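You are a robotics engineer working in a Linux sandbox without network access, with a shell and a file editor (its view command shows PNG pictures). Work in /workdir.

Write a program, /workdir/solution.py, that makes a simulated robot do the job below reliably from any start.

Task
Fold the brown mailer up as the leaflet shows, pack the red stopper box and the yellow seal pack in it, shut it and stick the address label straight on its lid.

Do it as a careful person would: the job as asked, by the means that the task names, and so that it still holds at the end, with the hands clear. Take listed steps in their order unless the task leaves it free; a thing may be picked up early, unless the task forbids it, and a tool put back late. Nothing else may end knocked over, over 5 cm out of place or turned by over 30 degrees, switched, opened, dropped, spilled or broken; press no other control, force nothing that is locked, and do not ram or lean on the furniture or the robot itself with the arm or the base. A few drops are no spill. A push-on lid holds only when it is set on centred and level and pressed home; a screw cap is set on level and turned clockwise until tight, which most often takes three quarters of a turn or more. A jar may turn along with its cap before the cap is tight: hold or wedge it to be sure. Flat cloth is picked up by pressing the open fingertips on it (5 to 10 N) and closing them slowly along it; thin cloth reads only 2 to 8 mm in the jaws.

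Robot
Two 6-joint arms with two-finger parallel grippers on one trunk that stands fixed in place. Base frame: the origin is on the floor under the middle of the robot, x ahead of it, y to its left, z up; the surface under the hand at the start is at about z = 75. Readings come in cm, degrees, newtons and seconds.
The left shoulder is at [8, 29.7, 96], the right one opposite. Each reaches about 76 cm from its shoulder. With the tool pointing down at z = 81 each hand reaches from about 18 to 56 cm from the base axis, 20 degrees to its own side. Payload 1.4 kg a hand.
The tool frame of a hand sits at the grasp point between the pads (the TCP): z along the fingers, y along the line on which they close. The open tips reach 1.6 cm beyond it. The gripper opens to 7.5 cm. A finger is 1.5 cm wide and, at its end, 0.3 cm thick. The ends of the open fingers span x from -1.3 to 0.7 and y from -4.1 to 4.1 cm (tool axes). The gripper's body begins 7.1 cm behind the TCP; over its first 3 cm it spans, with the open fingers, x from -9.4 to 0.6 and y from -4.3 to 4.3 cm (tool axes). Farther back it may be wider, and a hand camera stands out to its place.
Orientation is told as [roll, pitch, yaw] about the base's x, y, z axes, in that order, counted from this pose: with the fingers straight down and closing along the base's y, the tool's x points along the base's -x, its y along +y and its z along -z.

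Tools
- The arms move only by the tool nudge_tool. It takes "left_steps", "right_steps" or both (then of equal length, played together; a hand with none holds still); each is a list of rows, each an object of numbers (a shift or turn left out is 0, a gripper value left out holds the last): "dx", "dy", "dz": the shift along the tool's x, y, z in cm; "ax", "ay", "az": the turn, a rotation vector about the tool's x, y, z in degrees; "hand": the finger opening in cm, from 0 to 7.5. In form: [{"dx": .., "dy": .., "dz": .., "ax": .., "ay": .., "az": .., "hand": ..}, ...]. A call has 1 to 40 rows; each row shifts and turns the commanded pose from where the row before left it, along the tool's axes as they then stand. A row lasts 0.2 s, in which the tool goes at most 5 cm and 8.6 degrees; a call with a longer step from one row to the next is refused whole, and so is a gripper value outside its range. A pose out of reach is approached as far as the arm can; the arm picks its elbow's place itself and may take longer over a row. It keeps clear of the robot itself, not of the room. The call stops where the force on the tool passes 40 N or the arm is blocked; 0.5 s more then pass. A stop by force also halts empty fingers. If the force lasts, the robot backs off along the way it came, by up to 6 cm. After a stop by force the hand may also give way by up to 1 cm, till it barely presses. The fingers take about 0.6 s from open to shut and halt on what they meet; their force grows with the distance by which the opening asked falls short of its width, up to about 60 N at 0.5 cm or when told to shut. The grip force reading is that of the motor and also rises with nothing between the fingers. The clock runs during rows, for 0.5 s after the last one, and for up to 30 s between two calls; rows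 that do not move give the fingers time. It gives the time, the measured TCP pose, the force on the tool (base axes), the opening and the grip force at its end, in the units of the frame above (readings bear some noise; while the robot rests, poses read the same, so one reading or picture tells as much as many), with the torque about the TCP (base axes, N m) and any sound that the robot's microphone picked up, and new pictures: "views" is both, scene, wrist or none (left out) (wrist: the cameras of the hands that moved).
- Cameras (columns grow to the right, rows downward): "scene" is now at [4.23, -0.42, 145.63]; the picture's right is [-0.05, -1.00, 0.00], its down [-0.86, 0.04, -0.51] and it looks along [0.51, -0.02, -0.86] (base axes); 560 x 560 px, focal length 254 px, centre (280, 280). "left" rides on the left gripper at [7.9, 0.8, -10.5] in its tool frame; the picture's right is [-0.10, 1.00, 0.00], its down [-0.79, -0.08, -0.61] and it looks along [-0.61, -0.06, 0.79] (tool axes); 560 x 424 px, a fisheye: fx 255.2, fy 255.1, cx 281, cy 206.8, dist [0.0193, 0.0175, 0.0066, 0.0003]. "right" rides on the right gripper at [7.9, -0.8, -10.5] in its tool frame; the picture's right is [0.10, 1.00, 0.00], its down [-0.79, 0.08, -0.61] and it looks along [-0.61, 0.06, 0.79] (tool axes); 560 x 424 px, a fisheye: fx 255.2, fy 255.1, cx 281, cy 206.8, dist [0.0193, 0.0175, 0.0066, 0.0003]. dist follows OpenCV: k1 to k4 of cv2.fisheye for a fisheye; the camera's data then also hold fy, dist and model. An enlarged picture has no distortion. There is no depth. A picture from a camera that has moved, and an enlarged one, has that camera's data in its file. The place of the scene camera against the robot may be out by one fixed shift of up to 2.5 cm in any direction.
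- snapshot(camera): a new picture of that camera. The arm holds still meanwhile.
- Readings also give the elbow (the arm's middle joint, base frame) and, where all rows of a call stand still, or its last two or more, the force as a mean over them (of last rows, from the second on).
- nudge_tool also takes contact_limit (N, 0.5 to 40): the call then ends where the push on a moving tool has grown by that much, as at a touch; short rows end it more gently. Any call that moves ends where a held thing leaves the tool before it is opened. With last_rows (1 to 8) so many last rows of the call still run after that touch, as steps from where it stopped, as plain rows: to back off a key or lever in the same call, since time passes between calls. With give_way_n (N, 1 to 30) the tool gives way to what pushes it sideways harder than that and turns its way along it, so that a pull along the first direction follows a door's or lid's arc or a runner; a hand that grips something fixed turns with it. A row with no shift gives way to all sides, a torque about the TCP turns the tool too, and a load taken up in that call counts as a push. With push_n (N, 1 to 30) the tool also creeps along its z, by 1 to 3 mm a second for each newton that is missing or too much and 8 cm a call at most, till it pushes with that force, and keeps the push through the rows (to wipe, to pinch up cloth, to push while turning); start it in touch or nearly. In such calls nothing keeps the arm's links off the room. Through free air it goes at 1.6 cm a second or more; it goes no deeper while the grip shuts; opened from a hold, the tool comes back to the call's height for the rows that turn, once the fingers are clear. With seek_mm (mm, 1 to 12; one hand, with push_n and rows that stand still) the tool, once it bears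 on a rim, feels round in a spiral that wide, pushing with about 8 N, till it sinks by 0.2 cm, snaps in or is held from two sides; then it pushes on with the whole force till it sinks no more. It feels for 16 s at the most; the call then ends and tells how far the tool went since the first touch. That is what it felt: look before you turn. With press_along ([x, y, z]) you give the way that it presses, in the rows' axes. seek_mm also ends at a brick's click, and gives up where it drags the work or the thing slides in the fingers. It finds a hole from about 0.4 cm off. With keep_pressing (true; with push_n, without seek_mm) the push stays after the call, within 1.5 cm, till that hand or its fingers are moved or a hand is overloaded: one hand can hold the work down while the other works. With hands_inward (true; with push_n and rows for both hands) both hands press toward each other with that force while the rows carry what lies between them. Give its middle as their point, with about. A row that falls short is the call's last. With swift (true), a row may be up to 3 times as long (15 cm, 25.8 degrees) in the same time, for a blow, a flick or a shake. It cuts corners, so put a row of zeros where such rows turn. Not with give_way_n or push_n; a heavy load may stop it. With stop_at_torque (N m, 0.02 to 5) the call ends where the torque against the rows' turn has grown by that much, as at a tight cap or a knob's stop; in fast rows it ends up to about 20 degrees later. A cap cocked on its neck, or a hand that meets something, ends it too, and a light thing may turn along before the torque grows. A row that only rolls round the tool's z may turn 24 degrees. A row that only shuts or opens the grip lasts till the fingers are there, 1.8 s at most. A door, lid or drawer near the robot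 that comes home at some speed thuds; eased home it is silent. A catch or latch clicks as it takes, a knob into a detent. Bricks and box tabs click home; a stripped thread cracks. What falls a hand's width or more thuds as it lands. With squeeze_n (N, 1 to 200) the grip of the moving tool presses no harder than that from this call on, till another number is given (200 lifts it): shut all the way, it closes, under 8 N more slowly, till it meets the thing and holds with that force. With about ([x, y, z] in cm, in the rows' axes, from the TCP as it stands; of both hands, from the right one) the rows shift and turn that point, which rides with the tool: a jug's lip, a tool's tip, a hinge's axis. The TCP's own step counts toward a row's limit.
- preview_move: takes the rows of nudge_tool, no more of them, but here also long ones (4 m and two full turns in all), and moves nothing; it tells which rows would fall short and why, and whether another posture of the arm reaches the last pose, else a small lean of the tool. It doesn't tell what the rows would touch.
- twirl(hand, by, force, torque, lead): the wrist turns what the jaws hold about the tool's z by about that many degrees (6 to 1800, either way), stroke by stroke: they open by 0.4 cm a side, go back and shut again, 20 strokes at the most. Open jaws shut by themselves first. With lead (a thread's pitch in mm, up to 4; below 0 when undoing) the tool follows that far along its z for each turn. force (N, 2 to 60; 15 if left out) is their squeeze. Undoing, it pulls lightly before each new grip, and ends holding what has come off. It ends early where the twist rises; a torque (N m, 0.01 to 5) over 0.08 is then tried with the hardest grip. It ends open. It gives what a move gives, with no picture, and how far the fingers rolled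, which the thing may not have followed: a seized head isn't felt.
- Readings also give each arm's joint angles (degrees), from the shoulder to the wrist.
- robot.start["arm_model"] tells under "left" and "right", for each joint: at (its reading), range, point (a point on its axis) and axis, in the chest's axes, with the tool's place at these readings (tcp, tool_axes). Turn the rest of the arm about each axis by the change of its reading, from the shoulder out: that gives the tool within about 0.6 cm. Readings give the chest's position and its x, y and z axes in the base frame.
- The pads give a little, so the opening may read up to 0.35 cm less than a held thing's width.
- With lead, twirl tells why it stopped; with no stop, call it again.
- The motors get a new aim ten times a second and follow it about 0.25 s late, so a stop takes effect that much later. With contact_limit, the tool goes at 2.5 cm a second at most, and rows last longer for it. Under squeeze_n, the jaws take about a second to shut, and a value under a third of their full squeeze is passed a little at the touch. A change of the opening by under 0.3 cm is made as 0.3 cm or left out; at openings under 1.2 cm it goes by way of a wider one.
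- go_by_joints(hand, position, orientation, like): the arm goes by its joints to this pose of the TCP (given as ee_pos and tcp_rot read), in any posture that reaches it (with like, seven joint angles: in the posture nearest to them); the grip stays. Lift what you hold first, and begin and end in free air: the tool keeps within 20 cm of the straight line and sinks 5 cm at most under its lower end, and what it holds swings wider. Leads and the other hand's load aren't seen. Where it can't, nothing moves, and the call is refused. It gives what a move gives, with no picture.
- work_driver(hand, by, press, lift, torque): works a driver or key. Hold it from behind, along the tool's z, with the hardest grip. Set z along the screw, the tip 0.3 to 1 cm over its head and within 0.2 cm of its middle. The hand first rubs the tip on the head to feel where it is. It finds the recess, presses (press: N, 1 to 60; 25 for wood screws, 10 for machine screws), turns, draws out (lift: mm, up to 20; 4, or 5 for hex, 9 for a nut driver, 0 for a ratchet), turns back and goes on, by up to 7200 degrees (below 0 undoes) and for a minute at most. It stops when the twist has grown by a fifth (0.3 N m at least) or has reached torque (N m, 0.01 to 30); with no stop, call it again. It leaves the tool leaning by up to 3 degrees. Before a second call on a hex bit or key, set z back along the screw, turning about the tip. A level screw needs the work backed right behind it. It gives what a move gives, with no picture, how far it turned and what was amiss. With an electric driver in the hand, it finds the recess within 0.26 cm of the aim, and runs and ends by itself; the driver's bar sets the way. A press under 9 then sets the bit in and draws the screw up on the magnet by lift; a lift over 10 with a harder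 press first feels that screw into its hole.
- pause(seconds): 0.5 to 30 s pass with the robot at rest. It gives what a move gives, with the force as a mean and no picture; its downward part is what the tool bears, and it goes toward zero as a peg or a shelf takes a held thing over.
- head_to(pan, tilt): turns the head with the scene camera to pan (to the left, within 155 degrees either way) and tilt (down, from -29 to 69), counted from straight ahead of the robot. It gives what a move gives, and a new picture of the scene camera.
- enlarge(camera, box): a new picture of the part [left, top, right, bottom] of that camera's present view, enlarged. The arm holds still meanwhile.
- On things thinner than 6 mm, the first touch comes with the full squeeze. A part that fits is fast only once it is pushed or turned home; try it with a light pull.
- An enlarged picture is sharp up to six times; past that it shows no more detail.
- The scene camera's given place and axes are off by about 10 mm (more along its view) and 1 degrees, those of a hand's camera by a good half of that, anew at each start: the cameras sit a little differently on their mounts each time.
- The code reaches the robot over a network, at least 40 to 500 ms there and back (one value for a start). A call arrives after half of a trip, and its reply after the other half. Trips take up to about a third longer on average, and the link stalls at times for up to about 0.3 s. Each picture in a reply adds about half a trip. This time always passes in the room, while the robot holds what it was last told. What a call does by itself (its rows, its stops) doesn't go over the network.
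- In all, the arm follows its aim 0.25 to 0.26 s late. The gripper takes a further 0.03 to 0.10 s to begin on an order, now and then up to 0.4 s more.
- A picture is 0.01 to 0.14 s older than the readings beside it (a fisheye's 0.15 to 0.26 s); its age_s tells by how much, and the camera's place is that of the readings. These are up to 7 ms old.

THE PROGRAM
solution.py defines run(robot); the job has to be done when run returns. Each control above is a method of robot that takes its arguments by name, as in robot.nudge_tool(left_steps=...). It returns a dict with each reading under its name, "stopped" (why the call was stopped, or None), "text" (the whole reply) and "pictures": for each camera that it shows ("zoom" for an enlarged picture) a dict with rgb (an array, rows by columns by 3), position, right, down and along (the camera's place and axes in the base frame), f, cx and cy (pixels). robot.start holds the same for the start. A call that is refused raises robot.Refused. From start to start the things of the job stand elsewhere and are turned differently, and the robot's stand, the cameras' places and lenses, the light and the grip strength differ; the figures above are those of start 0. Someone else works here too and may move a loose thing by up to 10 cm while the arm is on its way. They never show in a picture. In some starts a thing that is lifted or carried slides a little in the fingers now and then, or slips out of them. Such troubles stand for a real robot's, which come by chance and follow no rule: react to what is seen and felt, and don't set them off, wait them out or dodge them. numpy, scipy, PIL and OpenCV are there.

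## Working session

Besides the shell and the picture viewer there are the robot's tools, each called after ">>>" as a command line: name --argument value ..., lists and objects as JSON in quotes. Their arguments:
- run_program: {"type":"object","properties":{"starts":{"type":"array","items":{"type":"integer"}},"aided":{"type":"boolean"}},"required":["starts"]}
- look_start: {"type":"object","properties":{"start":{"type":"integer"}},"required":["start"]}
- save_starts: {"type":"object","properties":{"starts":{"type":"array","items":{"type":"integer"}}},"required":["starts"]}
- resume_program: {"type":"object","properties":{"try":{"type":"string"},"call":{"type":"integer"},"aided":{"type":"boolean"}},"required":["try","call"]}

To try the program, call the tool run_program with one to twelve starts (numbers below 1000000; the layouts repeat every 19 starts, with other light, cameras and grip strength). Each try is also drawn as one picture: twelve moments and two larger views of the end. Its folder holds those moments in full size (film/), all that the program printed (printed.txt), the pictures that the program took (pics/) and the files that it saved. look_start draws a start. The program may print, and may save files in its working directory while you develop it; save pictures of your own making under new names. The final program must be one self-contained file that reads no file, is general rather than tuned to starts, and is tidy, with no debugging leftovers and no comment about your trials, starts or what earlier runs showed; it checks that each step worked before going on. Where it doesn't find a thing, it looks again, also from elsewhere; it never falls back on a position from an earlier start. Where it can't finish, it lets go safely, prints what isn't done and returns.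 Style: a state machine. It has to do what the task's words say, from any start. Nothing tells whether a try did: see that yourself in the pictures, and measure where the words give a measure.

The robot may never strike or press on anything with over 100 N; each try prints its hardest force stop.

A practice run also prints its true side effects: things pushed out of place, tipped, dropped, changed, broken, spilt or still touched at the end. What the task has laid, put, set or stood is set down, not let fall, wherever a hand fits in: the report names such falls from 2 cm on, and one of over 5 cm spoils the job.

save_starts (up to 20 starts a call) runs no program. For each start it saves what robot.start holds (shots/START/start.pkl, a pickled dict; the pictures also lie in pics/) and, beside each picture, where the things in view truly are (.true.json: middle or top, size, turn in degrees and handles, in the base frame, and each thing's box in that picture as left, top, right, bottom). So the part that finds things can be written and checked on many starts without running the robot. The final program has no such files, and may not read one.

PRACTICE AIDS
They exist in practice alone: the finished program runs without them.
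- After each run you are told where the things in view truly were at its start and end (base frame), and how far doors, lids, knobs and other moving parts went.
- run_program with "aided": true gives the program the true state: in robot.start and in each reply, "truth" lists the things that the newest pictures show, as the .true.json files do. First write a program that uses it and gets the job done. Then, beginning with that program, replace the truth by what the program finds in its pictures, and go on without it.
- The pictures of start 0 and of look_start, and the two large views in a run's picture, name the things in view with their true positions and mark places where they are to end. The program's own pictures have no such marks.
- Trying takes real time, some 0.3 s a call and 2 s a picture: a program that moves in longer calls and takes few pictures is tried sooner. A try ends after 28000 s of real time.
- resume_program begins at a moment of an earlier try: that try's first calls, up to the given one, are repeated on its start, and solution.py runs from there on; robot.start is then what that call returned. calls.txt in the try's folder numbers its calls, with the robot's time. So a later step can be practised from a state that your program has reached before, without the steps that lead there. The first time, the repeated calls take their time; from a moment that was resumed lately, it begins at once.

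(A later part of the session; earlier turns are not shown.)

```bash
cd /workdir/dev; sed -n 400,741p fin/g_job.py
```

```text
        hand = open_ears[0]
        ear, holder, station = hand + " front ear", OTHER[hand], self.stations["front ears"]
        self.clear([station])
        self.haul(holder, ear_grip(self.side(holder), 25 if hand == "left" else 8), station)
        strokes = front_ear_fold(self.side(hand), max(10, self.angle(ear)))
        self.reach(hand, strokes[:2])
        self.check_hold(hand)
        self.work(hand, strokes[2:])
        self.expect({ear: 86})
        self.release(holder)
        return self.fold_front_ears

    def side_is_done(self, hand, more=()):
        self.look({**dict(more), **flap(hand, (0, 92), (0, 95), (-10, 110))})
        if hand in self.latched and self.angle(hand + " outer wall") > 80:
            self.expect({**flap(hand, 90, 90, 90), hand + " front ear": 90, hand + " back ear": 90})
            return True
        self.latched.discard(hand)
        return False

    def roll_left_side(self):
        if self.side_is_done("left", {"back wall": (0, 95)}):
            return self.roll_right_side
        self.clear([self.stations["left side"]])
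        self.raise_back_wall()
        self.roll_side("left", 15)
        self.release("right")
        return self.roll_left_side

    def raise_back_wall(self):
        """The left hand starts the back wall by its ear; the right one takes over and holds it upright."""
        first = self.angle("back wall") < 22
        if first:
            station = self.stations["front ears"]
            if not near(self.place, station, (1.5, 2.5, 7)):
                self.haul("left", ear_grip(self.side("left")), station)
                self.release("left")
            side = self.side("left")
            grip = self.take("left", ear_grip(side, -2))
            self.arms.go("left", *[back_wall_at(side, grip, 0, angle) for angle in (0, 15, 38)], speed=0.8)
            self.expect({"back wall": 37})
            self.look({"back wall": (15, 50)})
        side, start = self.side("right"), self.angle("back wall")
        grip = self.take("right", ear_grip(side, start - 36, start), confirm=not first)
        self.arms.go("right", back_wall_at(side, grip, start, start), speed=0.8)
        if first:
            self.release("left", 0, 7)
            self.arms.go("left", Pose(self.arms.aim("left").p + side.along(-3, -10, 3), self.side("left").tool(0, 10, 20)))
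        slide, aim = np.clip(self.stations["left side"][0] - self.place[0], 0, 4), 88
        steps = zip(np.linspace(start, aim, 5), np.linspace(0, slide, 5))
        self.arms.go("right", *[back_wall_at(side, grip, start, angle, 4, shift) for angle, shift in steps], speed=0.8)
        self.expect({"back wall": 87}, self.place + (0.8 * slide, 0, 0))
        for tolerance in (1.5, 2, 2.5, 3.5):
            self.check_hold("right")
            self.look({"back wall": (65, 98)})
            if abs(self.angle("back wall") - 88) < tolerance:
                return
            aim += 88 - self.angle("back wall")
            self.arms.go("right", back_wall_at(side, grip, start, aim, 5, slide), speed=0.8)
        raise Trouble("the back wall did not come upright")

    def roll_right_side(self):
        if self.side_is_done("right"):
            self.expect(OPEN_BOX)
            return self.pack
        self.haul("left", wall_grip(self.side("left")), self.stations["right side"], 25)
        self.roll_side("right", 20)
        self.release("left", 7)
        return self.roll_right_side

    def roll_side(self, hand, tilt):
        """With the other hand holding the mailer: roll a side flap over the ears and seat its tabs."""
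        holder, outer, clicks = OTHER[hand], hand + " outer wall", self.arms.clicks
        if self.angle(outer) > 80:
            last = side_roll(self.side(hand))[0][1][-1]
            self.reach(hand, [(1.5, [shifted(last, 7 * EZ), last])])
        else:
            above, under = side_scoop(self.side(hand))
            level, flat = self.arms.aim(holder), self.angle(outer) < 25
            self.reach(hand, [above])
            if flat:
                self.arms.go(holder, leaned(self.side(holder), level, tilt), speed=0.6)
            self.work(hand, [under])
            if flat:
                self.arms.go(holder, level, speed=0.6)
                self.expect({outer: 17})
                self.look({outer: (0, 35)})
            self.work(hand, side_roll(self.side(hand)))
            self.expect({**flap(hand, 90, 92, 55), hand + " front ear": 90, hand + " back ear": 90})
            self.look({hand + " wall top": (0, 100), hand + " inner wall": (0, 100)})
            if self.angle(hand + " wall top") + self.angle(hand + " inner wall") < 70:
                raise Trouble(f"the {hand} flap did not roll over")
        self.work(hand, side_clinch(self.side(hand)))
        self.expect(flap(hand, 90, 80, 100))
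        self.seat_tabs(hand, clicks)
        self.arms.grip(hand, 2.2)
        side = self.side(hand)
        self.arms.go(hand, palm(side, 0, 2.2, 2.5), opened(wall_grip(side), 2.2), speed=1)
        self.arms.go(hand, opened(shifted(wall_grip(side), 7 * EZ), 3), speed=2)
        if self.arms.clicks > clicks:
            self.latched.add(hand)
            self.expect(flap(hand, 90, 90, 90))

    def seat_tabs(self, hand, clicks):
        """Press the wall's top with the jaws lightly shut, till its tabs click into their slots."""
        for force in (13, 16, 20):
            self.look()
            side = self.side(hand)
            self.arms.grip(hand, 0, 5)
            self.arms.go(hand, palm(side, 4), palm(side, force), speed=0.4)
            if self.arms.clicks == clicks:
                rocked = [swung(palm(side, force), side.at(0, 9.5, 7.5), turn(side.M @ EX, a)) for a in (4, -4, 0)]
                self.arms.go(hand, *rocked, speed=0.3)
            if self.arms.clicks > clicks:
                return
            self.arms.go(hand, opened(self.arms.pose(hand), 0), speed=1)
            self.arms.grip(hand, 0)

    def pack(self):
        self.look()
        if not near(self.place, self.stations["lid"], (2, 2.5, 6)):
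            self.haul("left", wall_grip(self.side("left")), self.stations["lid"], 25)
            self.release("left", 7)
            return self.pack
        for name, v in SEATS.items():
            item = self.find(name)
            u_low, v_low, _ = self.side("left").local(put(corners(item.size), item.place)).min(0)
            u_high, v_high, _ = self.side("left").local(put(corners(item.size), item.place)).max(0)
            inside = abs(u_low + u_high) < 10 and abs(v_low + v_high) < 16
            note("seat", name, vec(u_low, u_high, v_low, v_high))
            if inside and u_low > -5.4 and -8.2 < v_low and v_high < (8.2 if v > 0 else 0.4):
                continue
            choice = find_grasp(self.room, item, self.obstacles(name), PACKING)
            if choice:
                self.put_in(name, choice[1], v)
            elif inside:
                continue
            elif not self.put_aside(name, put(self.card(), self.place)):
                raise Trouble(f"found no way to take the {name}")
            return self.pack
        return self.shut_lid

    def put_in(self, name, grasp, v):
        self.pick(name, "left", grasp)
        way = packing_way(grasp, self.place, v)
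        self.travel("left", way[0], want=5.5, but=name)
        self.check_load()
        self.look()
        self.arms.go("left", *packing_way(grasp, self.place, v), speed=2)
        self.set_down(vec(*put(vec(0.4, v, 0), self.place)[:2], self.place[2]), (9.2, 5, 1.1), CARD)
        out = shifted(self.arms.aim("left"), self.side("left").along(-1, -0.4 * np.sign(v), 10))
        self.arms.go("left", out, speed=1.2)
        self.arms.go("left", shifted(out, self.side("left").along(-3.5, 16 - v, 2)))

    def shut_lid(self):
        self.look({"lid": (-10, 95), "tuck flap": (-15, 100), **both("lid wing", (-5, 95))})
        lid = self.angle("lid")
        if lid > 84:
            self.expect({"lid": 90, "tuck flap": 90, **both("lid wing", 90)})
            return self.stick_label
        if lid > 58:
            raise Trouble("the tuck flap is outside the front wall")
        if lid < 18 or min(self.angle(hand + " lid wing") for hand in SIDE) < 70:
            self.fold_wings()
        elif lid < 40:
            self.lower_lid()
        if self.angle("lid") < 36:
            raise Trouble("the lid did not stay down")
        holder = self.side("left")
        self.reach("left", brace(holder))
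        self.crease_tuck(holder)
        self.tuck_in(holder)
        return self.shut_lid

    def fold_wings(self):
        lid = self.angle("lid")
        self.together({hand: wing_fold(self.side(hand), min(self.angle(hand + " lid wing"), 65), lid) for hand in SIDE})
        for hand in SIDE:
            self.check_hold(hand)
        self.expect({"lid": 47, "tuck flap": -5, **both("lid wing", 90)})
        self.arms.go("right", wing_grip(self.side("right"), 95, 49, down=5))
        self.leave_wing("left")
        self.lower_lid(held=True)

    def leave_wing(self, hand):
        pose = self.arms.pose(hand)
        self.arms.go(hand, pose)
        self.arms.grip(hand, 1.5)
        self.arms.go(hand, backed(pose, 5.5), speed=1)
        self.arms.go(hand, shifted(backed(pose, 5.5), self.side(hand).along(3, 5, 3)))

    def lower_lid(self, held=False):
        """A fingertip bends the lid down so far that it springs back to half shut."""
        self.look({"lid": (15, 60)})
        side, lid = self.side("left"), self.angle("lid")
        self.reach("left", [(3, [on_lid(side, lid, gap=4), on_lid(side, lid, gap=1)]), (0.6, [on_lid(side, lid, 2.5)])])
        if held:
            self.leave_wing("right")
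        goal, force = 66, 4
        for _ in range(2):
            steps = zip(np.linspace(lid, goal, 4), np.linspace(2.5, force, 4))
            self.arms.go("left", *[on_lid(side, *step) for step in steps], speed=0.8)
            for _ in range(3):
                u, _, z = side.local(self.arms.point("left", LID_TOUCH)) - HINGE
                short = goal - 1 - np.degrees(np.arctan2(-u, z))
                note("lid short", short, force)
                if not 2.5 < short < 30:
                    break
                force += short / 3
                self.arms.go("left", on_lid(side, goal, force), speed=0.5)
            self.arms.go("left", *[on_lid(side, goal, force)] * 3, on_lid(side, goal), on_lid(side, 42, gap=2), speed=1)
            self.expect({"lid": 44, "tuck flap": 0})
            self.look({"lid": (15, 60)})
            side, lid = self.side("left"), self.angle("lid")
            if lid > 41:
                break
            goal += min(10, 47 - lid)

    def braced(self, holder, stroke, pushes):
        """The right hand makes a stroke while the left one pushes back on the lid's hinge."""
        self.arms.move({"right": stroke[1], "left": [bracing(holder, push) for push in pushes]}, stroke[0])

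    def crease_tuck(self, holder):
        self.look({"lid": (30, 58)})
        if self.angle("tuck flap") < 8:
            strokes = tuck_start(self.side("right"), self.angle("lid"), self.angle("tuck flap"))
            self.reach("right", strokes[:2])
            self.check_hold("right")
            self.work("right", strokes[2:])
            self.expect({"lid": 45, "tuck flap": 12})
            self.look({"lid": (30, 58), "tuck flap": (0, 30)})
        for _ in range(3):
            if self.angle("tuck flap") > 42:
                return
            approach, fold, away = tuck_fold(self.side("right"), self.angle("lid"), self.angle("tuck flap"))
            self.reach("right", [approach])
            self.braced(holder, fold, (3, 3.7, 4))
            self.braced(holder, away, (2.5,))
            self.expect({"lid": 44, "tuck flap": 50})
            self.look({"lid": (25, 62), "tuck flap": (0, 75)})
        if self.angle("tuck flap") <= 42:
            raise Trouble("the tuck flap did not take a crease")

    def tuck_in(self, holder):
        """Push the tuck flap under, take that corner between the fingers and lead it down behind the front wall."""
        side, start, extra = self.side("right"), np.clip(self.angle("lid"), 40, 48), np.zeros(3)

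        def lag(lid):
            """How far the near finger is off its spot on the flap; the force is put right by that."""
            tip = side.local(self.arms.point("right", side.finger(-1, self.arms.opening("right"))))
            off = (tuck_spot(lid) - tip) * (1, 0, 1)
            extra[:] += np.clip(off, -1.5, 1.5) * (1.07, 0, 2.67) * (np.abs(off) > 0.25)
            note("lag", lid, off, extra)
            return off

        def corner(lid, opening, down=0.0):
            force = TUCK_PUSH * slant(lid + TUCKED + 90) + down * slant(lid + 90) + extra
            return near_finger(side, tuck_spot(lid), 32 + (lid - start) / 2, opening, force)

        approach, under = tuck_under(side, self.angle("lid"), self.angle("tuck flap"), start)
        self.reach("right", [approach])
        self.braced(holder, under, np.linspace(2.5, 4, 6))
        for _ in range(4):
            if lag(start) @ slant(start + TUCKED + 90) < 0.5:
                break
            self.arms.go("right", corner(start, 5.6), speed=0.5)
        else:
            raise Trouble("the tuck flap did not go under the lid")
        span = 3.8 / np.sin(np.radians(122 - start)) + 0.2
        self.arms.go("right", *[corner(start, opening) for opening in (5.2, span + 0.4, span)], speed=0.5)
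        lag(start)
        for step in range(1, 9):
            lid = min(start + 7 * step, 67)
            self.arms.go("right", corner(lid, span, min(3, 1.5 * step)), speed=0.5)
            if lag(lid)[2] > -0.5 and lid == 67:
                break
        over, home = lid_home(side, 67)
        self.braced(holder, over, (1, 0))
        self.work("right", [home])
        self.expect({"lid": 90, "tuck flap": 90})
        self.arms.go("left", bracing(holder, None, 1), bracing(holder, None, 2, 8), speed=1.5)
        self.lift_off("right", 8)

    def stick_label(self):
        self.look({"lid": (60, 95)})
        if self.angle("lid") < 84:
            return self.shut_lid
        (u, v, askew), overlap = self.eyes.label_at(put(vec(0, -1.75, 7.5), self.place), self.shape.M)
        note("on lid", u, v, askew, overlap)
        if overlap > 0.7 and self.visits[self.stick_label] > 1:
            print(f"Done. The label lies {abs(askew):.0f} degrees off straight.")
            return None
        held = self.take_label()
        lay = label_lay(self.place, held)
        self.work("right", lay[:2])
        left = self.side("left")
        first = dab(left, 2, -0.5)
        self.reach("left", [(3, [shifted(first[0], 4.5 * EZ), first[0]]), (0.6, first[1:])])
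        self.work("right", lay[2:])
        self.park("right")
        spots = ((0, -1.75), (-3.2, 0.2), (-3.2, -3.7), (0, -3.7), (3.2, -3.7), (3.2, 0.2))
        self.arms.go("left", first[1], first[0], speed=1)
        for spot in spots:
            above, on, pressing = dab(left, *spot)
            self.arms.go("left", above, speed=2)
            self.arms.go("left", on, pressing, pressing, on, above, speed=0.7)
        self.lift_off("left", 6)
        return self.stick_label

    def take_label(self):
        """Peel the label off its feeder and bring it over the lid. Gives how it sits in the fingers."""
        label = self.eyes.search(self.eyes.find_label)
        if label is None:
            raise Trouble("did not find the label")
        for joints, azimuth, pitch in itertools.product((6, 2), (35, 28, 42, 20, 50), (20, 28, 35, 12)):
            pinch, held = label_pinch(label, azimuth, pitch)
            strokes = label_take(label, pinch)
            poses = poses_of(strokes + label_lay(self.place, held)) + [label_shown(self.place, held)]
            if all(self.room.admits("right", pose, -0.6, joints) for pose in poses):
                break
        else:
            raise Trouble("cannot reach the label")
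        note("label grasp", azimuth, pitch, joints)
        self.reach("right", strokes[:2])
        self.arms.settle("right", pinch.p, 2)
        self.arms.grip("right", 0, 15)
        self.work("right", strokes[2:])
        self.look()
        self.travel("right", label_shown(self.place, held), want=8)
        M = self.arms.pose("right").R @ held.axes
        (u, v, askew), overlap = self.eyes.label_at(self.arms.point("right", TIP) - M @ held.tip, M)
        note("in hand", u, v, askew, overlap)
        if overlap < 0.5:
            raise Trouble("the label is not in the fingers")
        if overlap < 0.75:
            return held
        return Held(held.axes @ turn(EZ, askew), (held.tip - vec(u, v, 0)) @ turn(EZ, askew))


def run(robot):
    job = Job(robot)
    job.run()
```

```bash
cd /workdir/dev; cat fin/f_moves.py
```

```text
# A stroke is a speed (cm a row) and the poses that a hand passes at that speed.
CREASE = 1.6
EAR = 8.5
HINGE = vec(6.25, 0, 7.2)
LID, TUCK = 12.0, 6.56
SEATS = {"yellow seal pack": -3.3, "red stopper box": 3.1}
POSTURES = (((38, 8, 10), (0, 30, 15)), ((33, 12, 10), (-60, 0, 0)), ((40, 10, 12), (90, 25, 0)),
            ((36, 10, 10), (0, 0, 22)), ((30, 4, 12), (0, 20, 0)))


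def poses_of(strokes):
    return [pose for _, way in strokes for pose in way]


def arc(radius, angle, behind=0.0):
    """A point on a panel raised by angle, or that far behind its face: how far along the table, and how high."""
    a = np.radians(angle)
    return vec(radius * np.cos(a) + behind * np.sin(a), radius * np.sin(a) - behind * np.cos(a))


def hold_down(side, spot, lean, force):
    """The shut fingertips press on the flat card."""
    above, near, on = (side.tip((*spot, z), lean) for z in (9, 1.5, CARD))
    return [(3, [above, near]), (0.6, [on, side.tip((*spot, CARD), lean, force=(0, 0, -force))])]


def peg_shove(hand, pair, start, goal):
    """One of two fingertips that stand in notches of the flat blank and take it along over the table."""
    mine, other = pair if hand == "left" else pair[::-1]

    def peg(place, out=0.0, height=0.0, squeeze=0.0, down=0.0, toward=None):
        spot = peg_spot(mine, place, out)
        force = squeeze * unit(peg_spot(other, place, out) - spot) - down * EZ
        if toward is not None:
            force += 2.2 * unit(peg_spot(mine, toward) - spot + 1e-6)
        return pushing(hand, peg_pose(hand, spot + EZ * height), force, spot + EZ * height)

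    places = between(start, goal)
    return [(2, [peg(start, 2.5, 5), peg(start, 2.5, 1.3)]),
            (0.6, [peg(start, 2.5, down=5), peg(start, squeeze=3.5, down=5)]),
            (1.2, [peg(b, squeeze=1, down=5.5, toward=2 * b - a) for a, b in zip(places, places[1:])]),
            (1.5, [peg(goal, 1, down=1), peg(goal, 1.5, 2), peg(goal, 1.5, 7)])]


def ear_hold(side, lean):
    return hold_down(side, (EAR, 5.5), (0, 15, lean), 15)


def ear_lift(side, lean, drag=5.0):
    """The outer fingertip comes along the table against a back ear's edge and drags it up."""
    def finger(w, z, out=7, force=None):
        return side.tip((EAR, w, z), (0, out, lean), 7.5, 1, force)

    rising = [finger(*arc(5.6, a) + (9.48, 0.3), 7 - 0.6 * a, (0, *arc(-drag, a, -1))) for a in range(7, 43, 7)]
    return [(3, [finger(16.4, 9), finger(16.4, 1.3)]),
            (0.5, [finger(16.4, 0, force=(0, 0, -3)), finger(15.1, 0, force=(0, -drag, -3))]),
            (0.6, rising),
            (3, [finger(15.2, 5, -15), finger(17, 6), side.tip((EAR, 17.3, 4), (0, 35, lean))])]


def ear_fold(side, lean):
    """The shut fingertips go under a lifted back ear and lay it over flat, so that it springs back upright."""
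    def tip(w, z, out=35, force=None):
        return side.tip((EAR, w, z), (0, out, lean), force=force)

    over = [tip(*arc(4.2, a, 0.3) + (9.48, 0.12), 35 - max(0, a - 110) / 2, (0, *arc(0, a, -1.5)))
            for a in range(20, 171, 15)]
    return [(3, [tip(17.3, 4), tip(16.6, 1.2)]),
            (1, [tip(16, 0.3), tip(13.7, 0.4), *over, *[tip(5.5, 0.8, 5, (0, 0, -3))] * 3]),
            (1.5, [tip(6, 3, 5), tip(9, 5, 10), tip(11, 9, 10)])]


def ear_grip(side, lean=25, wall=0):
    """The hand round an upright back ear, with the back wall at that angle."""
    u, z = arc(4.2, wall, -4.0)
    return Pose(side.at(6.15 + u, 9.48, z + 0.12), side.tool(0, 0, lean), 0)


def wall_grip(side):
    """The hand round a finished side wall."""
    return side.tip((0, 9.5, 3), (0, 0, 32))


def from_above(pose):
    return [opened(shifted(pose, 6 * EZ), 4), opened(pose, 4)]


def nose_up(side, pose):
    """Where a hand that holds a back ear has lifted the front wall off the table."""
    return swung(pose, side.at(13, 0, 0), turn(side.M @ EY, 12))


def wall_finger(side, u, z, force=None):
    return side.tip((u, 2, z), (90, 0, 45, 20), 7.5, -1, force)


def wall_scoop(side):
    return [(3, [wall_finger(side, -15, 7)]),
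            (1, [wall_finger(side, u, z) for u, z in ((-14, 1.1), (-11.5, 1.1), (-9.8, 1.6))])]


def base_hold(side):
    return hold_down(side, (2.5, 2.5), (25, 20, 8), 20)


def wall_fold(side, start, dwell):
    """The near finger lays the front wall over from start, presses for dwell rows and lets it spring back."""
    def at(radius, angle, behind, force):
        (u, z), (fu, fz) = arc(radius, angle, behind), arc(0, angle, -force)
        return wall_finger(side, -6.15 - u, z + 0.12, (-fu, 0, fz))

    over = [at(5.5, a, 0.3 + 1.2 * max(0, 1 - a / 75), CREASE * 19 / 5.5) for a in range(30, 136, 15) if a > start - 8]
    away = [wall_finger(side, u, z) for u, z in ((-1.5, 3), (-5, 5.5), (-8, 8))]
    return [(1, [at(5.5, start, 2.5, 0)] * (start > 35) + over),
            (0.6, [at(6, 160, 0.3, 20)] * (1 + dwell)),
            (1.5, away + [side.tip((-8, 10, 13), (90, 20, 10), 7.5, -1)])]


def front_ear_fold(side, start):
    """The fingers gather a front ear from start, lay it against the front wall and bring it back square."""
    def pinch(angle, opening=0, radius=3.7, ahead=0, z=3.8):
        pose = side.tip((ahead - 6.15, 9.48 + radius, z), (-90, 0, 0), opening)
        return swung(pose, side.at(-6.15, 9.48, 0), turn(EZ, -side.sign * angle))

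    gather = ((6, 2.8, -1.4), (4.5, 3, -1), (3, 3.3, -0.5), (1.5, 3.6, 0), (0, 3.7, 0), (0, 3.7, 0))
    back = [pinch(angle) for angle in (145, 125, 105, 77, 88)]
    return [(3, [pinch(start, 7.5, 2.7, -1.8, 10), pinch(start, 7.5, 2.7, -1.8)]),
            (1, [pinch(start, *step) for step in gather]),
            (1, [pinch(angle) for angle in np.linspace(start, 161, 11)] + [pinch(161)] * 3),
            (1.5, back + [pinch(88, 3), pinch(88, 3, z=9)])]


def back_wall_at(side, grip, start, angle, down=6.0, slide=0.0):
    """The hand that took a back ear with the wall at start, once it has the wall at angle and the base held down."""
    hinge = side.at(6.15 + slide, 9.48, 0.12)
    pose = swung(shifted(grip, side.along(slide, 0, 0)), hinge, turn(side.M @ -EY, angle - start))
    lever = CREASE * 19 * min(1, angle / 14) / down
    return pushing(side.hand, pose, side.along(1.5 * (slide > 0), 0, -down), hinge - side.along(lever, 0, 0))


def leaned(side, pose, angle):
    """Where a hand that holds the mailer has lifted its other side by angle."""
    return swung(pose, side.at(0, 9.8, 0), turn(side.M @ EX, -side.sign * angle))


def side_scoop(side):
    above, down, under = (side.tip((-0.5, w, z), (0, 40, 15)) for w, z in ((27, 8), (26, 2.5), (22.4, 3)))
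    return [(3, [above]), (1.5, [down, under])]


def side_roll(side):
    """The inner finger raises a side flap and turns it over the ears while the outer one keeps the wall upright."""
    rising = ((19.7, 7.4, 42, 2, 0.7, 0.7), (15.8, 10.5, 45, 5, 1.3, 0), (12, 11.3, 45, 6.7, 1.5, -0.5),
              (8.7, 11, 45, 6.7, 1.7, -1))
    way = [side.tip((-0.5, w, z), (0, out, 32), opening, -1, (0, -inward, up)) for w, z, out, opening, inward, up in rising]
    way += [side.tip((-0.5, 10, z), (0, out, 32), opening, 1, (0, -4, -2))
            for z, out, opening in ((5.2, 45, 6.7), (5, 27, 6.1), (4.4, 8, 5.4))]
    return [(1, way)]


def side_clinch(side):
    """The fingers slide down both faces of the rolled wall and shut on it, low down."""
    down = [side.tip((u, 10, z), (0, 0, back), opening, 1, (0, -2, -3))
            for u, z, back, opening in ((-0.5, 3, 32, 4.8), (1.5, 1.7, 38, 4.6))]
    closing = [side.tip((1.5, 10, 1.9), (0, 0, 38), opening, 1) for opening in (3.5, 2.5, 1.5)]
    return [(0.8, down), (0.5, closing + [side.tip((1.5, 9.5, 1.9), (0, 0, 38))])]


def palm(side, force, opening=0, z=1.2):
    """The gripper's body presses on the top of a side wall."""
    pose = side.tip((1.5, 9.5, z), (0, 0, 38), opening)
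    return pushing(side.hand, pose, -force * EZ, pose.p + pose.R @ vec(0.6, 0, -7.1))


def packing_way(grasp, place, v):
    """Poses that bring an item from the left of the open box over its wall, past the lid's wing, to above its seat."""
    return [setting(grasp, vec(*put(vec(u, across, 0), place)[:2], place[2]), height)
            for u, across, height in ((-1.5, 24, 10.7), (-2.6, 20, 10.7), (-2.6, v, 10.7), (0.4, v, 9.2))]


def slant(angle):
    """The direction that leans from the upright toward the robot by angle, in the mailer's axes."""
    return vec(-np.sin(np.radians(angle)), 0, np.cos(np.radians(angle)))


def wing_grip(side, wing, lid, opening=0, down=0.0, askew=0):
    """The hand round a wing that is folded by wing, with the lid lowered by lid."""
    pose = swung(side.tip((6.25, 12.7, 15), (90, 27, 0), opening), side.at(6.25, 11.7, 0), turn(EZ, side.sign * askew))
    pose = swung(pose, side.at(6.25, 8.7, 0), turn(EZ, side.sign * wing))
    pose = swung(pose, side.at(*HINGE), turn(side.M @ EY, -lid))
    if not down:
        return pose
    return pushing(side.hand, pose, -down * EZ, side.at(6.25 - min(1, lid / 14) * CREASE * 8.7 / down, 8.7, 7.2))


def wing_fold(side, wing, lid):
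    """A hand takes its wing, folds it in and lowers the lid with it."""
    around = wing_grip(side, wing, lid, 7, askew=20)
    gather = [wing_grip(side, wing + 20 * share, lid, opening, askew=20 - 20 * share)
              for share, opening in ((0, 5), (0.3, 3), (0.6, 1.5), (1, 0), (1, 0))]
    return [(3, [backed(around, 6), around]),
            (3, gather),
            (1.2, [wing_grip(side, angle, 0, down=1.5) for angle in np.linspace(wing + 20, 95, 7)]),
            (1.0, [wing_grip(side, 95, angle, down=2.5) for angle in np.linspace(0, 49, 6)])]


LID_TOUCH = vec(0.4, 0, 1.6)


def on_lid(side, lid, force=0.0, gap=0.0):
    """The shut fingertips on the lid's outer face, pushing it down."""
    point = side.at(*HINGE + 8.5 * slant(lid) + (0.15 + gap) * slant(lid - 90) + 2 * EY)
    R = side.tool(0, 40, 0)
    push = force * (slant(lid + 90) - 0.35 * min(1, (90 - lid) / 30) * slant(lid))
    return pushing(side.hand, Pose(point - R @ LID_TOUCH, R, 0), side.along(*push), point)


def bracing(side, push=None, back=0.0, up=0.0):
    """The side of the shut fingers lies behind and on the lid's hinge, against what the other hand pushes."""
    point, R = side.at(6.4 + back, 2, 7.3 + up), side.tool(30, 45, 3)
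    pose = Pose(point - R @ vec(0.6, -0.7 * side.sign, -1.4), R, 0)
    return pose if push is None else pushing(side.hand, pose, side.along(-push, 0, -5), point)


def brace(side):
    return [(1.5, [bracing(side, None, 1, 5), bracing(side, None, 1.5, 0.5)]), (0.6, [bracing(side), bracing(side, 2.5)])]


def on_tuck(lid, tuck, along, gap=0.0):
    """A point on the tuck flap, or that far off its outer face, in the mailer's axes."""
    return HINGE + LID * slant(lid) + along * slant(lid + tuck) - gap * slant(lid + tuck + 90)


def tuck_start(side, lid, tuck):
    """The fingers take the tuck flap from the side and give its crease a first bend."""
    def pinch(lid, tuck, opening=0, force=0.0):
        along, out = side.along(*slant(lid + tuck)), side.along(0, 1, 0)
        R = axes(-0.26 * out - 0.97 * along, 0.97 * out - 0.26 * along)
        p = side.at(*on_tuck(lid, tuck, 5.2) + 3 * EY)
        return pushing(side.hand, Pose(p, R, opening), side.along(*-force * slant(135)), p)

    bend = [pinch(lid + (45 - lid) * x, tuck + (36 - tuck) * x, force=1.5 * min(1, 2 * x)) for x in np.linspace(0, 1, 5)]
    return [(3, [backed(pinch(lid, tuck, 4), 6), pinch(lid, tuck, 4)]),
            (3, [pinch(lid, tuck)] * 4),
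            (0.6, bend),
            (1.5, [pinch(45, 18), pinch(45, 18, 2), backed(pinch(45, 18, 2), 6)])]


def tuck_fold(side, lid, tuck):
    """The slanted edge of the shut fingers folds the tuck flap by its free edge, and so leaves the lid where it is."""
    def blade(lid, tuck, gap=0.0, lid_moment=0, share=0):
        lean = max(0, lid + tuck - 118)
        point = side.at(*on_tuck(lid, tuck, TUCK) + gap * slant(45 + lean) + EY)
        R = side.tool(0, 20, lean)
        across, a = 26 * share / TUCK, np.radians(max(tuck, 1))
        inward = np.clip((across * (TUCK + LID * np.cos(a)) - lid_moment) / (LID * np.sin(a)), 0, 14)
        force = across * slant(lid + tuck + 90) - inward * slant(lid + tuck)
        return pushing(side.hand, Pose(point - R @ vec(-2.6, 0, -0.4), R, 0), side.along(*force), point)

    steps = ((47, 22, 12, 0.35), (48, 32, 15, 0.8), (49, 42, 15, 1), (48, 55, 12, 1), (46, 70, 10, 1), (45, 85, 5, 1),
             (44, 100, 5, 1), (44, 103, 5, 1), (44, 103, 5, 1))
    return [(3, [blade(lid, tuck, 3), blade(lid, tuck, 0.5)]),
            (0.6, [blade(a, t, 0, moment, share) for a, t, moment, share in steps if t > tuck]),
            (1.5, [blade(45, 80), blade(45, 60), blade(45, 45), blade(45, 45, 2)])]


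TUCKED, TUCK_PUSH = 118, 5.35


def near_finger(side, point, lean, opening, force=(0, 0, 0), finger=-1):
    return side.tip(point - 1.5 * EY, (90, 0, lean, 25), opening, finger, force)


def tuck_spot(lid, tuck=TUCKED, gap=0.0):
    return on_tuck(lid, tuck, 4.3, 0.15 + gap)


def tuck_under(side, lid, tuck, goal):
    """The near finger pushes the tuck flap under the lid, which it brings to goal."""
    way = []
    for x in np.linspace(0, 1, 6):
        bent = tuck + (TUCKED - tuck) * x
        force = TUCK_PUSH * x * slant(goal + bent + 90) - 2 * np.sqrt(np.sin(3.14 * x)) * slant(goal + bent)
        way.append(near_finger(side, tuck_spot(lid + (goal - lid) * x, bent), 18 + 14 * x, 5.6, force))
    return [(3, [near_finger(side, tuck_spot(lid, tuck, gap), 18, 5.6) for gap in (4, 1)]), (0.6, way)]


def lid_home(side, start):
    """The far finger presses the lid down from start."""
    def far(lid, radius, lean, opening, force):
        point = HINGE + radius * slant(lid) + 0.15 * slant(lid - 90)
        return near_finger(side, point, lean, opening, force * slant(lid + 90) * (0.5, 1, 1), 1)

    return [(0.5, [far(start + 1, 8, 30, 5, 6), far(start + 2, 8, 18, 6, 6), far(start + 4, 8.3, 10, 7.5, 6)]),
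            (0.6, [far(80, 8.6, 8, 7.5, 7), far(90, 9, 5, 7.5, 8)] + [far(90, 9, 5, 7.5, 15)] * 5)]


Held = namedtuple("Held", "axes tip")


def label_pinch(label, azimuth, pitch):
    """The hand round the label's free end, and how it then has the label: its axes in the tool's, and the fingertips."""
    M = turn(EZ, label[2])
    ahead = turn(EZ, azimuth) @ M[:, 0]
    level = axes(ahead, np.cross(EZ, ahead))
    R, tip = turn(level[:, 0], pitch) @ level, vec(-2.95, -azimuth / 25, 0)
    return Pose(put(tip + EZ * FEEDER[2], label) - R @ TIP, R, 0), Held(level.T @ M, tip)


def label_take(label, pinch):
    ahead, along = unit(pinch.R[:, 2] * (1, 1, 0)), turn(EZ, label[2]) @ EX
    return [(3, [opened(shifted(pinch, -distance * ahead), 4.5) for distance in (4.5, 3)]),
            (1, [opened(pinch, 4.5)]),
            (0.5, [shifted(pinch, 2 * EZ - along)]),
            (1, [shifted(pinch, 6 * EZ - along)])]


def label_over(place, held, pitch, share, lift, opening=0):
    """The hand that has the label over the lid, far end down by pitch, with that share of its length drawn out."""
    length = LABEL[0] / 2 - held.tip[0]
    tip = put(vec(LABEL[0] / 2 - share * length, held.tip[1] - 1.75, 7.5 + lift * length), place)
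    R = turn(EZ, place[2]) @ turn(EY, pitch) @ held.axes.T
    return Pose(tip - R @ TIP, R, opening)


def label_shown(place, held):
    """Where the scene camera has the label in view, with the lid behind it."""
    return label_over(place, held, 22, 1.1, 0.8)


def label_lay(place, held):
    """The label's far end meets the lid first, and the rest is rolled onto it."""
    def at(share, lift, opening=0):
        return label_over(place, held, 35, share, lift, opening)

    return [(1.5, [at(0.82, 0.85)]),
            (0.5, [at(0.82, 0.57), at(0.93, 0.35), at(0.986, 0.14)]),
            (0.5, [at(0.986, 0.18, 1.3)] * 3 + [at(1.39, 0.18, 1.3)]),
            (3, [at(1.53, 1.1, 1.3)])]


def dab(side, u, v, force=6):
    """The shut fingertips press on a spot of the shut lid."""
    near, on = (side.tip((u, v, z), (70, 35, 5)) for z in (8.75, 7.5))
    return [near, on, side.tip((u, v, 7.5), (70, 35, 5), force=(0, 0, -force))]


def sides(place):
    return Side.of("left", place), Side.of("right", place)


def back_ear_needs(hand, lean, place):
    side, other = Side.of(hand, place), Side.of(OTHER[hand], place)
    return [Need(hand, poses_of(ear_lift(side, lean) + ear_fold(side, lean)), poses_of(ear_hold(other, lean))),
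            Need(hand, from_above(ear_grip(side)))]


def both_ears_needs(place):
    return [need for hand in SIDE for need in back_ear_needs(hand, 4, place)]


def front_wall_needs(place):
    left, right = sides(place)
    return [Need("right", poses_of(wall_fold(right, 22, 0)), poses_of(base_hold(left))),
            Need("right", poses_of(wall_scoop(right)), [ear_grip(left), nose_up(left, ear_grip(left))]),
            Need("right", from_above(ear_grip(right)))]


def front_ears_needs(place):
    left, right = sides(place)
    grip = ear_grip(left, -2)
    return [Need("left", poses_of(front_ear_fold(left, 10))[::3], [ear_grip(right)]),
            Need("right", poses_of(front_ear_fold(right, 10))[::3], from_above(grip)),
            Need("right", from_above(ear_grip(right, 5, 37)), [back_wall_at(left, grip, 0, 38)])]


def side_needs(hand, grip, tilt, place):
    side, other = Side.of(hand, place), Side.of(OTHER[hand], place)
    return [Need(hand, poses_of(side_scoop(side)), [leaned(other, grip, tilt)]),
            Need(hand, poses_of(side_roll(side) + side_clinch(side)) + [palm(side, 14)], [grip])]


def left_side_needs(place):
    right = Side.of("right", place)
    return side_needs("left", back_wall_at(right, ear_grip(right, 5, 37), 37, 88, 4), 15, place)


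def right_side_needs(place):
    return side_needs("right", wall_grip(Side.of("left", place)), 20, place)


def lid_needs(place):
    left, right = sides(place)
    closing = tuck_start(right, 45, 0) + tuck_fold(right, 45, 12) + tuck_under(right, 44, 50, 44) + lid_home(right, 67)
    return [Need("left", poses_of(wing_fold(left, 0, 0))[::2] + [on_lid(left, lid, 4) for lid in (47, 66)]),
            Need("right", poses_of(wing_fold(right, 0, 0))[::2]),
            Need("right", poses_of(closing)[::3], poses_of(brace(left))),
            Need("left", [pose for v in SEATS.values() for pose in packing_way(PACKING[0], place, v)[1:]]),
            Need("right", poses_of(label_lay(place, label_pinch(place, 35, 20)[1])), dab(left, 2, -0.5))]
```

```bash
cd /workdir/dev; cat fin/d_plan.py
```

```text
class Side:
    """The mailer's axes as one hand sees them: u toward the lid, w toward that hand's side, and z up."""

    def __init__(self, hand, origin, M):
        self.hand, self.sign, self.origin, self.M = hand, SIDE[hand], origin, M

    @classmethod
    def of(cls, hand, place):
        return cls(hand, vec(place[0], place[1], TABLE), turn(EZ, place[2]))

    def along(self, u, w, z):
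        return self.M @ vec(u, self.sign * w, z)

    def at(self, u, w, z):
        return self.origin + self.along(u, w, z)

    def local(self, p):
        return (p - self.origin) @ self.M * vec(1, self.sign, 1)

    def tool(self, yaw=0, out=0, back=0, swing=0):
        """Tool axes: turned by yaw, with the hand leaning out to its side and back toward the robot."""
        s = self.sign
        return self.M @ turn(EX, -s * out) @ turn(EY, -back) @ turn(EX, -s * swing) @ turn(EZ, -s * yaw) @ DOWN

    def finger(self, which, opening):
        """A fingertip in tool axes: -1 is the inner or near finger, 1 the outer or far one, 0 the middle."""
        return TIP + vec(0, self.sign * which * opening / 2, 0)

    def tip(self, spot, lean, opening=0, finger=0, force=None):
        """The pose that has a fingertip at spot and, if a force is given, pushes there with it."""
        point, R = self.at(*spot), self.tool(*lean)
        pose = Pose(point - R @ self.finger(finger, opening), R, opening)
        return pose if force is None else pushing(self.hand, pose, self.along(*force), point)


def put(points, place):
    """Points given in the mailer's axes, in the room."""
    return points @ turn(EZ, place[2]).T + vec(place[0], place[1], TABLE)


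def carried(pose, start, goal):
    """The pose of a hand that holds the mailer, once that has gone from one place to another."""
    return shifted(swung(pose, vec(*start[:2], 0), turn(EZ, goal[2] - start[2])), vec(*(goal - start)[:2], 0))


def between(start, goal):
    count = max(np.linalg.norm((goal - start)[:2]) / 2.5, abs(goal[2] - start[2]) / 6)
    return np.linspace(start, goal, int(count) + 2)


def card_points(angles):
    """Points all over the mailer, in its own axes."""
    placed = placements(np.zeros(3), np.eye(3), angles)
    return np.vstack([FILLED[name] @ R.T + t for name, (R, t) in placed.items()])


def near(place, goal, slack):
    return (np.abs(place - goal) < slack).all()


def sweep(card, places):
    """Points all over the room that the mailer passes on its way through the places."""
    return np.vstack([put(card, place) for a, b in zip(places, places[1:]) for place in between(a, b)])


Need = namedtuple("Need", "hand poses other", defaults=((),))
STATIONS = np.array(list(itertools.product(range(28, 51), range(-10, 19), (0, 5, -5, 10, -10))), float)


ARM_GAP = 0.5


class Room:
    """The table's outline, and points on the things that must stay where they are."""

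    def __init__(self, arms, outline, fixed):
        self.arms, self.outline, self.fixed, self.tree = arms, np.float32(outline), fixed, cKDTree(fixed)

    def inside(self, p):
        """How far a point lies within the table's edge."""
        return cv2.pointPolygonTest(self.outline, (float(p[0]), float(p[1])), True)

    def clearance(self, centres, radii=0.0):
        return (self.tree.query(centres, distance_upper_bound=10)[0] - radii).min()

    def takes(self, card, place, margin=2.0):
        """Whether the mailer lies firmly on the table there, clear of the other things."""
        return self.inside(put(vec(3, 0, 0), place)) > 6 and self.clearance(put(card, place)) > margin

    def admits(self, hand, pose, margin=1.0, joints=4, body=-0.5):
        return self.arms.reaches(hand, pose, joints, body) and self.clearance(*pose_balls(hand, pose)) > margin

    def allows(self, needs, joints=4):
        """Whether each hand can take its poses while the other one stands at the last of its own."""
        for hand, poses, other in needs:
            checks = [(hand, pose) for pose in poses] + [(OTHER[hand], pose) for pose in other]
            if min(joints_for(h, pose.p, pose.R)[1] for h, pose in checks) < joints - 2:
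                return False
            if not all(self.admits(h, pose, joints=joints) for h, pose in checks):
                return False
            if other and min(gap(pose_balls(hand, pose), pose_balls(OTHER[hand], other[-1])) for pose in poses) < ARM_GAP:
                return False
        return True

    def station(self, wish, card, needs):
        """The place nearest the wish where the mailer has room and the needs at that place are met."""
        nearest = STATIONS[np.argsort(np.linalg.norm((STATIONS - wish) * (1, 1, 0.5), axis=1), kind="stable")]
        for joints, count in ((6, 60), (3, 1200)):
            for place in nearest[:count]:
                if self.takes(card, place, 1.5) and self.allows(needs(place), joints):
                    return place
        raise Trouble("found no room to work on the mailer")

    def path(self, card, start, goal, hand, grip):
        """Places through which the hand, gripping the mailer at start, brings it to goal past the fixed things."""
        middle, best = (start + goal) / 2, (-np.inf, None)
        for shift in sorted(itertools.product(range(-8, 9, 2), range(-8, 9, 2), (0,)), key=np.linalg.norm):
            via = middle + shift
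            room = self.clearance(sweep(card, [start, via, goal])) if self.admits(hand, carried(grip, start, via)) else -1
            best = max(best, (room, [via, goal]), key=lambda choice: choice[0])
            if room > min(1.4, self.clearance(put(card, start)) - 0.1):
                break
        return best[1]


FLAT = card_points({})[::3]
LOW_CORNER = vec(0.6, 0, 1.6)
NOTCHES = {"wing": (13.75, 11.2, 0.3, 0.95), "back": (6.9, 15.6, 0.7, 0.7),
           "front": (-6.9, 15.6, -0.7, 0.7), "tuck": (25.3, 8.7, 0.57, 0.82)}
FACING = (("back", "front"), ("tuck", "front"), ("wing", "front"), ("wing", "wing"))
PEG_PAIRS = list(dict.fromkeys(((a, s), (b, -s)) for pair in FACING for a, b in (pair, pair[::-1]) for s in (1, -1)))


def peg_spot(peg, place, out=0.0):
    """Where a fingertip stands in a notch of the flat blank's outline, or that far out of it."""
    (u, v, du, dv), s = NOTCHES[peg[0]], peg[1]
    return put(vec(u + du * out, s * (v + dv * out), 0), place)


def peg_pose(hand, spot):
    """The shut hand with its tip on spot, leaning away from its shoulder no more than its reach needs."""
    away = spot - vec(6, 30 * SIDE[hand], spot[2])
    lean = np.interp(np.linalg.norm(away), (22, 30, 44, 70), (-10, 0, 0, 57))
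    R = turn(EZ, heading(away)) @ turn(EY, -lean) @ DOWN
    return Pose(spot - R @ LOW_CORNER, R, 0)


def pegs_fit(room, pair, place, out=0.0):
    poses = {}
    for hand, peg in zip(SIDE, pair):
        spot = peg_spot(peg, place, out)
        poses[hand] = peg_pose(hand, spot)
        if room.inside(spot) < 2 or poses[hand].R[2, 2] > -0.72 or not room.admits(hand, poses[hand], 1.5, 7):
            return False
    return gap(*(pose_balls(*item) for item in poses.items())) > 3.5 and room.takes(FLAT, place, 1.2 if out else 2)


def shoves(room, start, goal):
    """Strokes (a pair of notches and a place) that bring the flat blank from start to goal."""
    def reached(place, pair, target):
        """How far toward target one stroke gets."""
        last = None
        if pegs_fit(room, pair, place, 2.5):
            for step in between(place, target)[1:]:
                if not pegs_fit(room, pair, step):
                    break
                last = step
        return last

    def finish(place):
        return next(([(pair, goal)] for pair in PEG_PAIRS if np.array_equal(reached(place, pair, goal), goal)), None)

    chance, tree, found = np.random.default_rng(0), [(start, [])], finish(start)
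    for attempt in range(1500):
        if found and (len(found) < 3 or attempt > 600):
            break
        place, strokes = min((tree[i] for i in chance.integers(len(tree), size=2)),
                             key=lambda node: abs(node[0][2] - goal[2]) + 35 * len(node[1]))
        pair = PEG_PAIRS[chance.integers(len(PEG_PAIRS))]
        target = vec(chance.uniform(28, 48), chance.uniform(-10, 16), chance.uniform(place[2], goal[2]) + chance.normal(0, 15))
        end = reached(place, pair, target)
        if end is not None and (not found or len(strokes) + 2 < len(found)):
            tree.append((end, strokes + [(pair, end)]))
            last = finish(end)
            found = tree[-1][1] + last if last else found
    if not found:
        raise Trouble("found no way to square up the blank")
    return found


SIZES = {"yellow seal pack": (9.5, 5.2, 1.8), "red stopper box": (7.5, 5.6, 2.8)}
LABEL = (8.5, 6.0, 0.0)
FEEDER = (12.0, 12.0, 7.5)
Item = namedtuple("Item", "place size")
Grasp = namedtuple("Grasp", "lean back askew roll end")
GRASPS = sorted(itertools.starmap(Grasp, itertools.product(
    (30, 24, 38, 12, 0, -12, 45, 52), (0, 1.5, 3, 4), (0, 12, -12, 22, -22), (0, 10, -10), (0, 180))),
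    key=lambda g: abs(g.lean - 30) / 10 + abs(g.askew) / 8 + abs(g.roll) / 4 + g.back / 1.5)
PACKING = [g for g in GRASPS if 22 < g.lean < 42 and g.back == g.roll == 0 and abs(g.askew) < 15]


def corners(size, base=0.0):
    """The corners of a block about the middle of its underside."""
    return np.array(list(itertools.product((-0.5, 0.5), (-0.5, 0.5), (0, 1)))) * size + EZ * base


def item_points(item):
    return block_points(item.place, item.place[2], item.size)


def taking(grasp, place):
    """The open hand round an item that lies at place."""
    M = turn(EZ, place[2] + grasp.end)
    R = M @ turn(EZ, grasp.askew) @ turn(EY, -grasp.lean) @ turn(EX, grasp.roll) @ DOWN
    tip = put(EZ * (0.8 + 3.3 * abs(np.sin(np.radians(grasp.roll)))), place) - grasp.back * M[:, 0]
    return Pose(tip - R @ TIP, R, 7.5)


def setting(grasp, place, height=0.0):
    """The shut hand that has the item, squared by the jaws, at place and that high over the table."""
    pose = taking(grasp._replace(askew=0, roll=0, end=0), place)
    return opened(shifted(pose, EZ * (height + 3.3 * abs(np.sin(np.radians(grasp.roll))))), 0)


def straddles(pose, item):
    """Whether the open fingers lie on both sides of the item, and cover enough of each."""
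    length, width, height = item.size
    grid = np.mgrid[-length / 2:length / 2:0.25, 0:1, 0.1:height:0.25].reshape(3, -1).T
    for s in (1, -1):
        x, y, z = ((put(grid + EY * s * width / 2, item.place) - pose.p) @ pose.R).T
        covered = (z < 1.6) & (x < 0.6) & (x > z - 2.2)
        if covered.sum() < 10 or np.abs(y[covered]).max() > 3.45:
            return False
    return True


def find_grasp(room, item, points, choices, hands=("left",)):
    """The first hand and grasp that take the item without meeting any of the points."""
    tree = cKDTree(points[points[:, 2] > TABLE + 0.7])
    for (joints, body), hand in itertools.product(((5, 0), (2.5, -1.7)), hands):
        for grasp in choices:
            pose = taking(grasp, item.place)
            if all(room.admits(hand, p, 0.5, joints, body) for p in (pose, shifted(pose, 4 * EZ))):
                centres, radii = pose_balls(hand, pose)
                if (tree.query(centres)[0] - radii).min() > -0.1 and straddles(pose, item):
                    return hand, grasp
    return None


def spare_place(room, item, hand, grasp, busy, points):
    """The nearest place off the busy points where the item can be set down, and later taken for packing."""
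    tree, here = cKDTree(busy[:, :2]), item.place[:2]
    spots = sorted(itertools.product(np.arange(25, 68, 1.5), np.arange(14, 50, 1.5)),
                   key=lambda spot: np.linalg.norm(spot - here))
    for margin in (4, 2.5, 1.2):
        for spot in spots:
            if room.inside(spot) < 3 + margin / 2 or tree.query(spot)[0] < margin + 2.5:
                continue
            for yaw in heading(spot - vec(6, 30)) + vec(0, 20, -20, 40, -40):
                there = Item(vec(*spot, yaw), item.size)
                rim = item_points(there)
                if (tree.query(rim[:, :2])[0].min() > margin and room.clearance(rim) > 3
                        and all(room.admits(hand, setting(grasp, there.place, z), 1, 6, 0) for z in (0, 6))
                        and find_grasp(room, there, points, [Grasp(30, 0, 0, 0, 0)])):
                    return there.place
    return None
```

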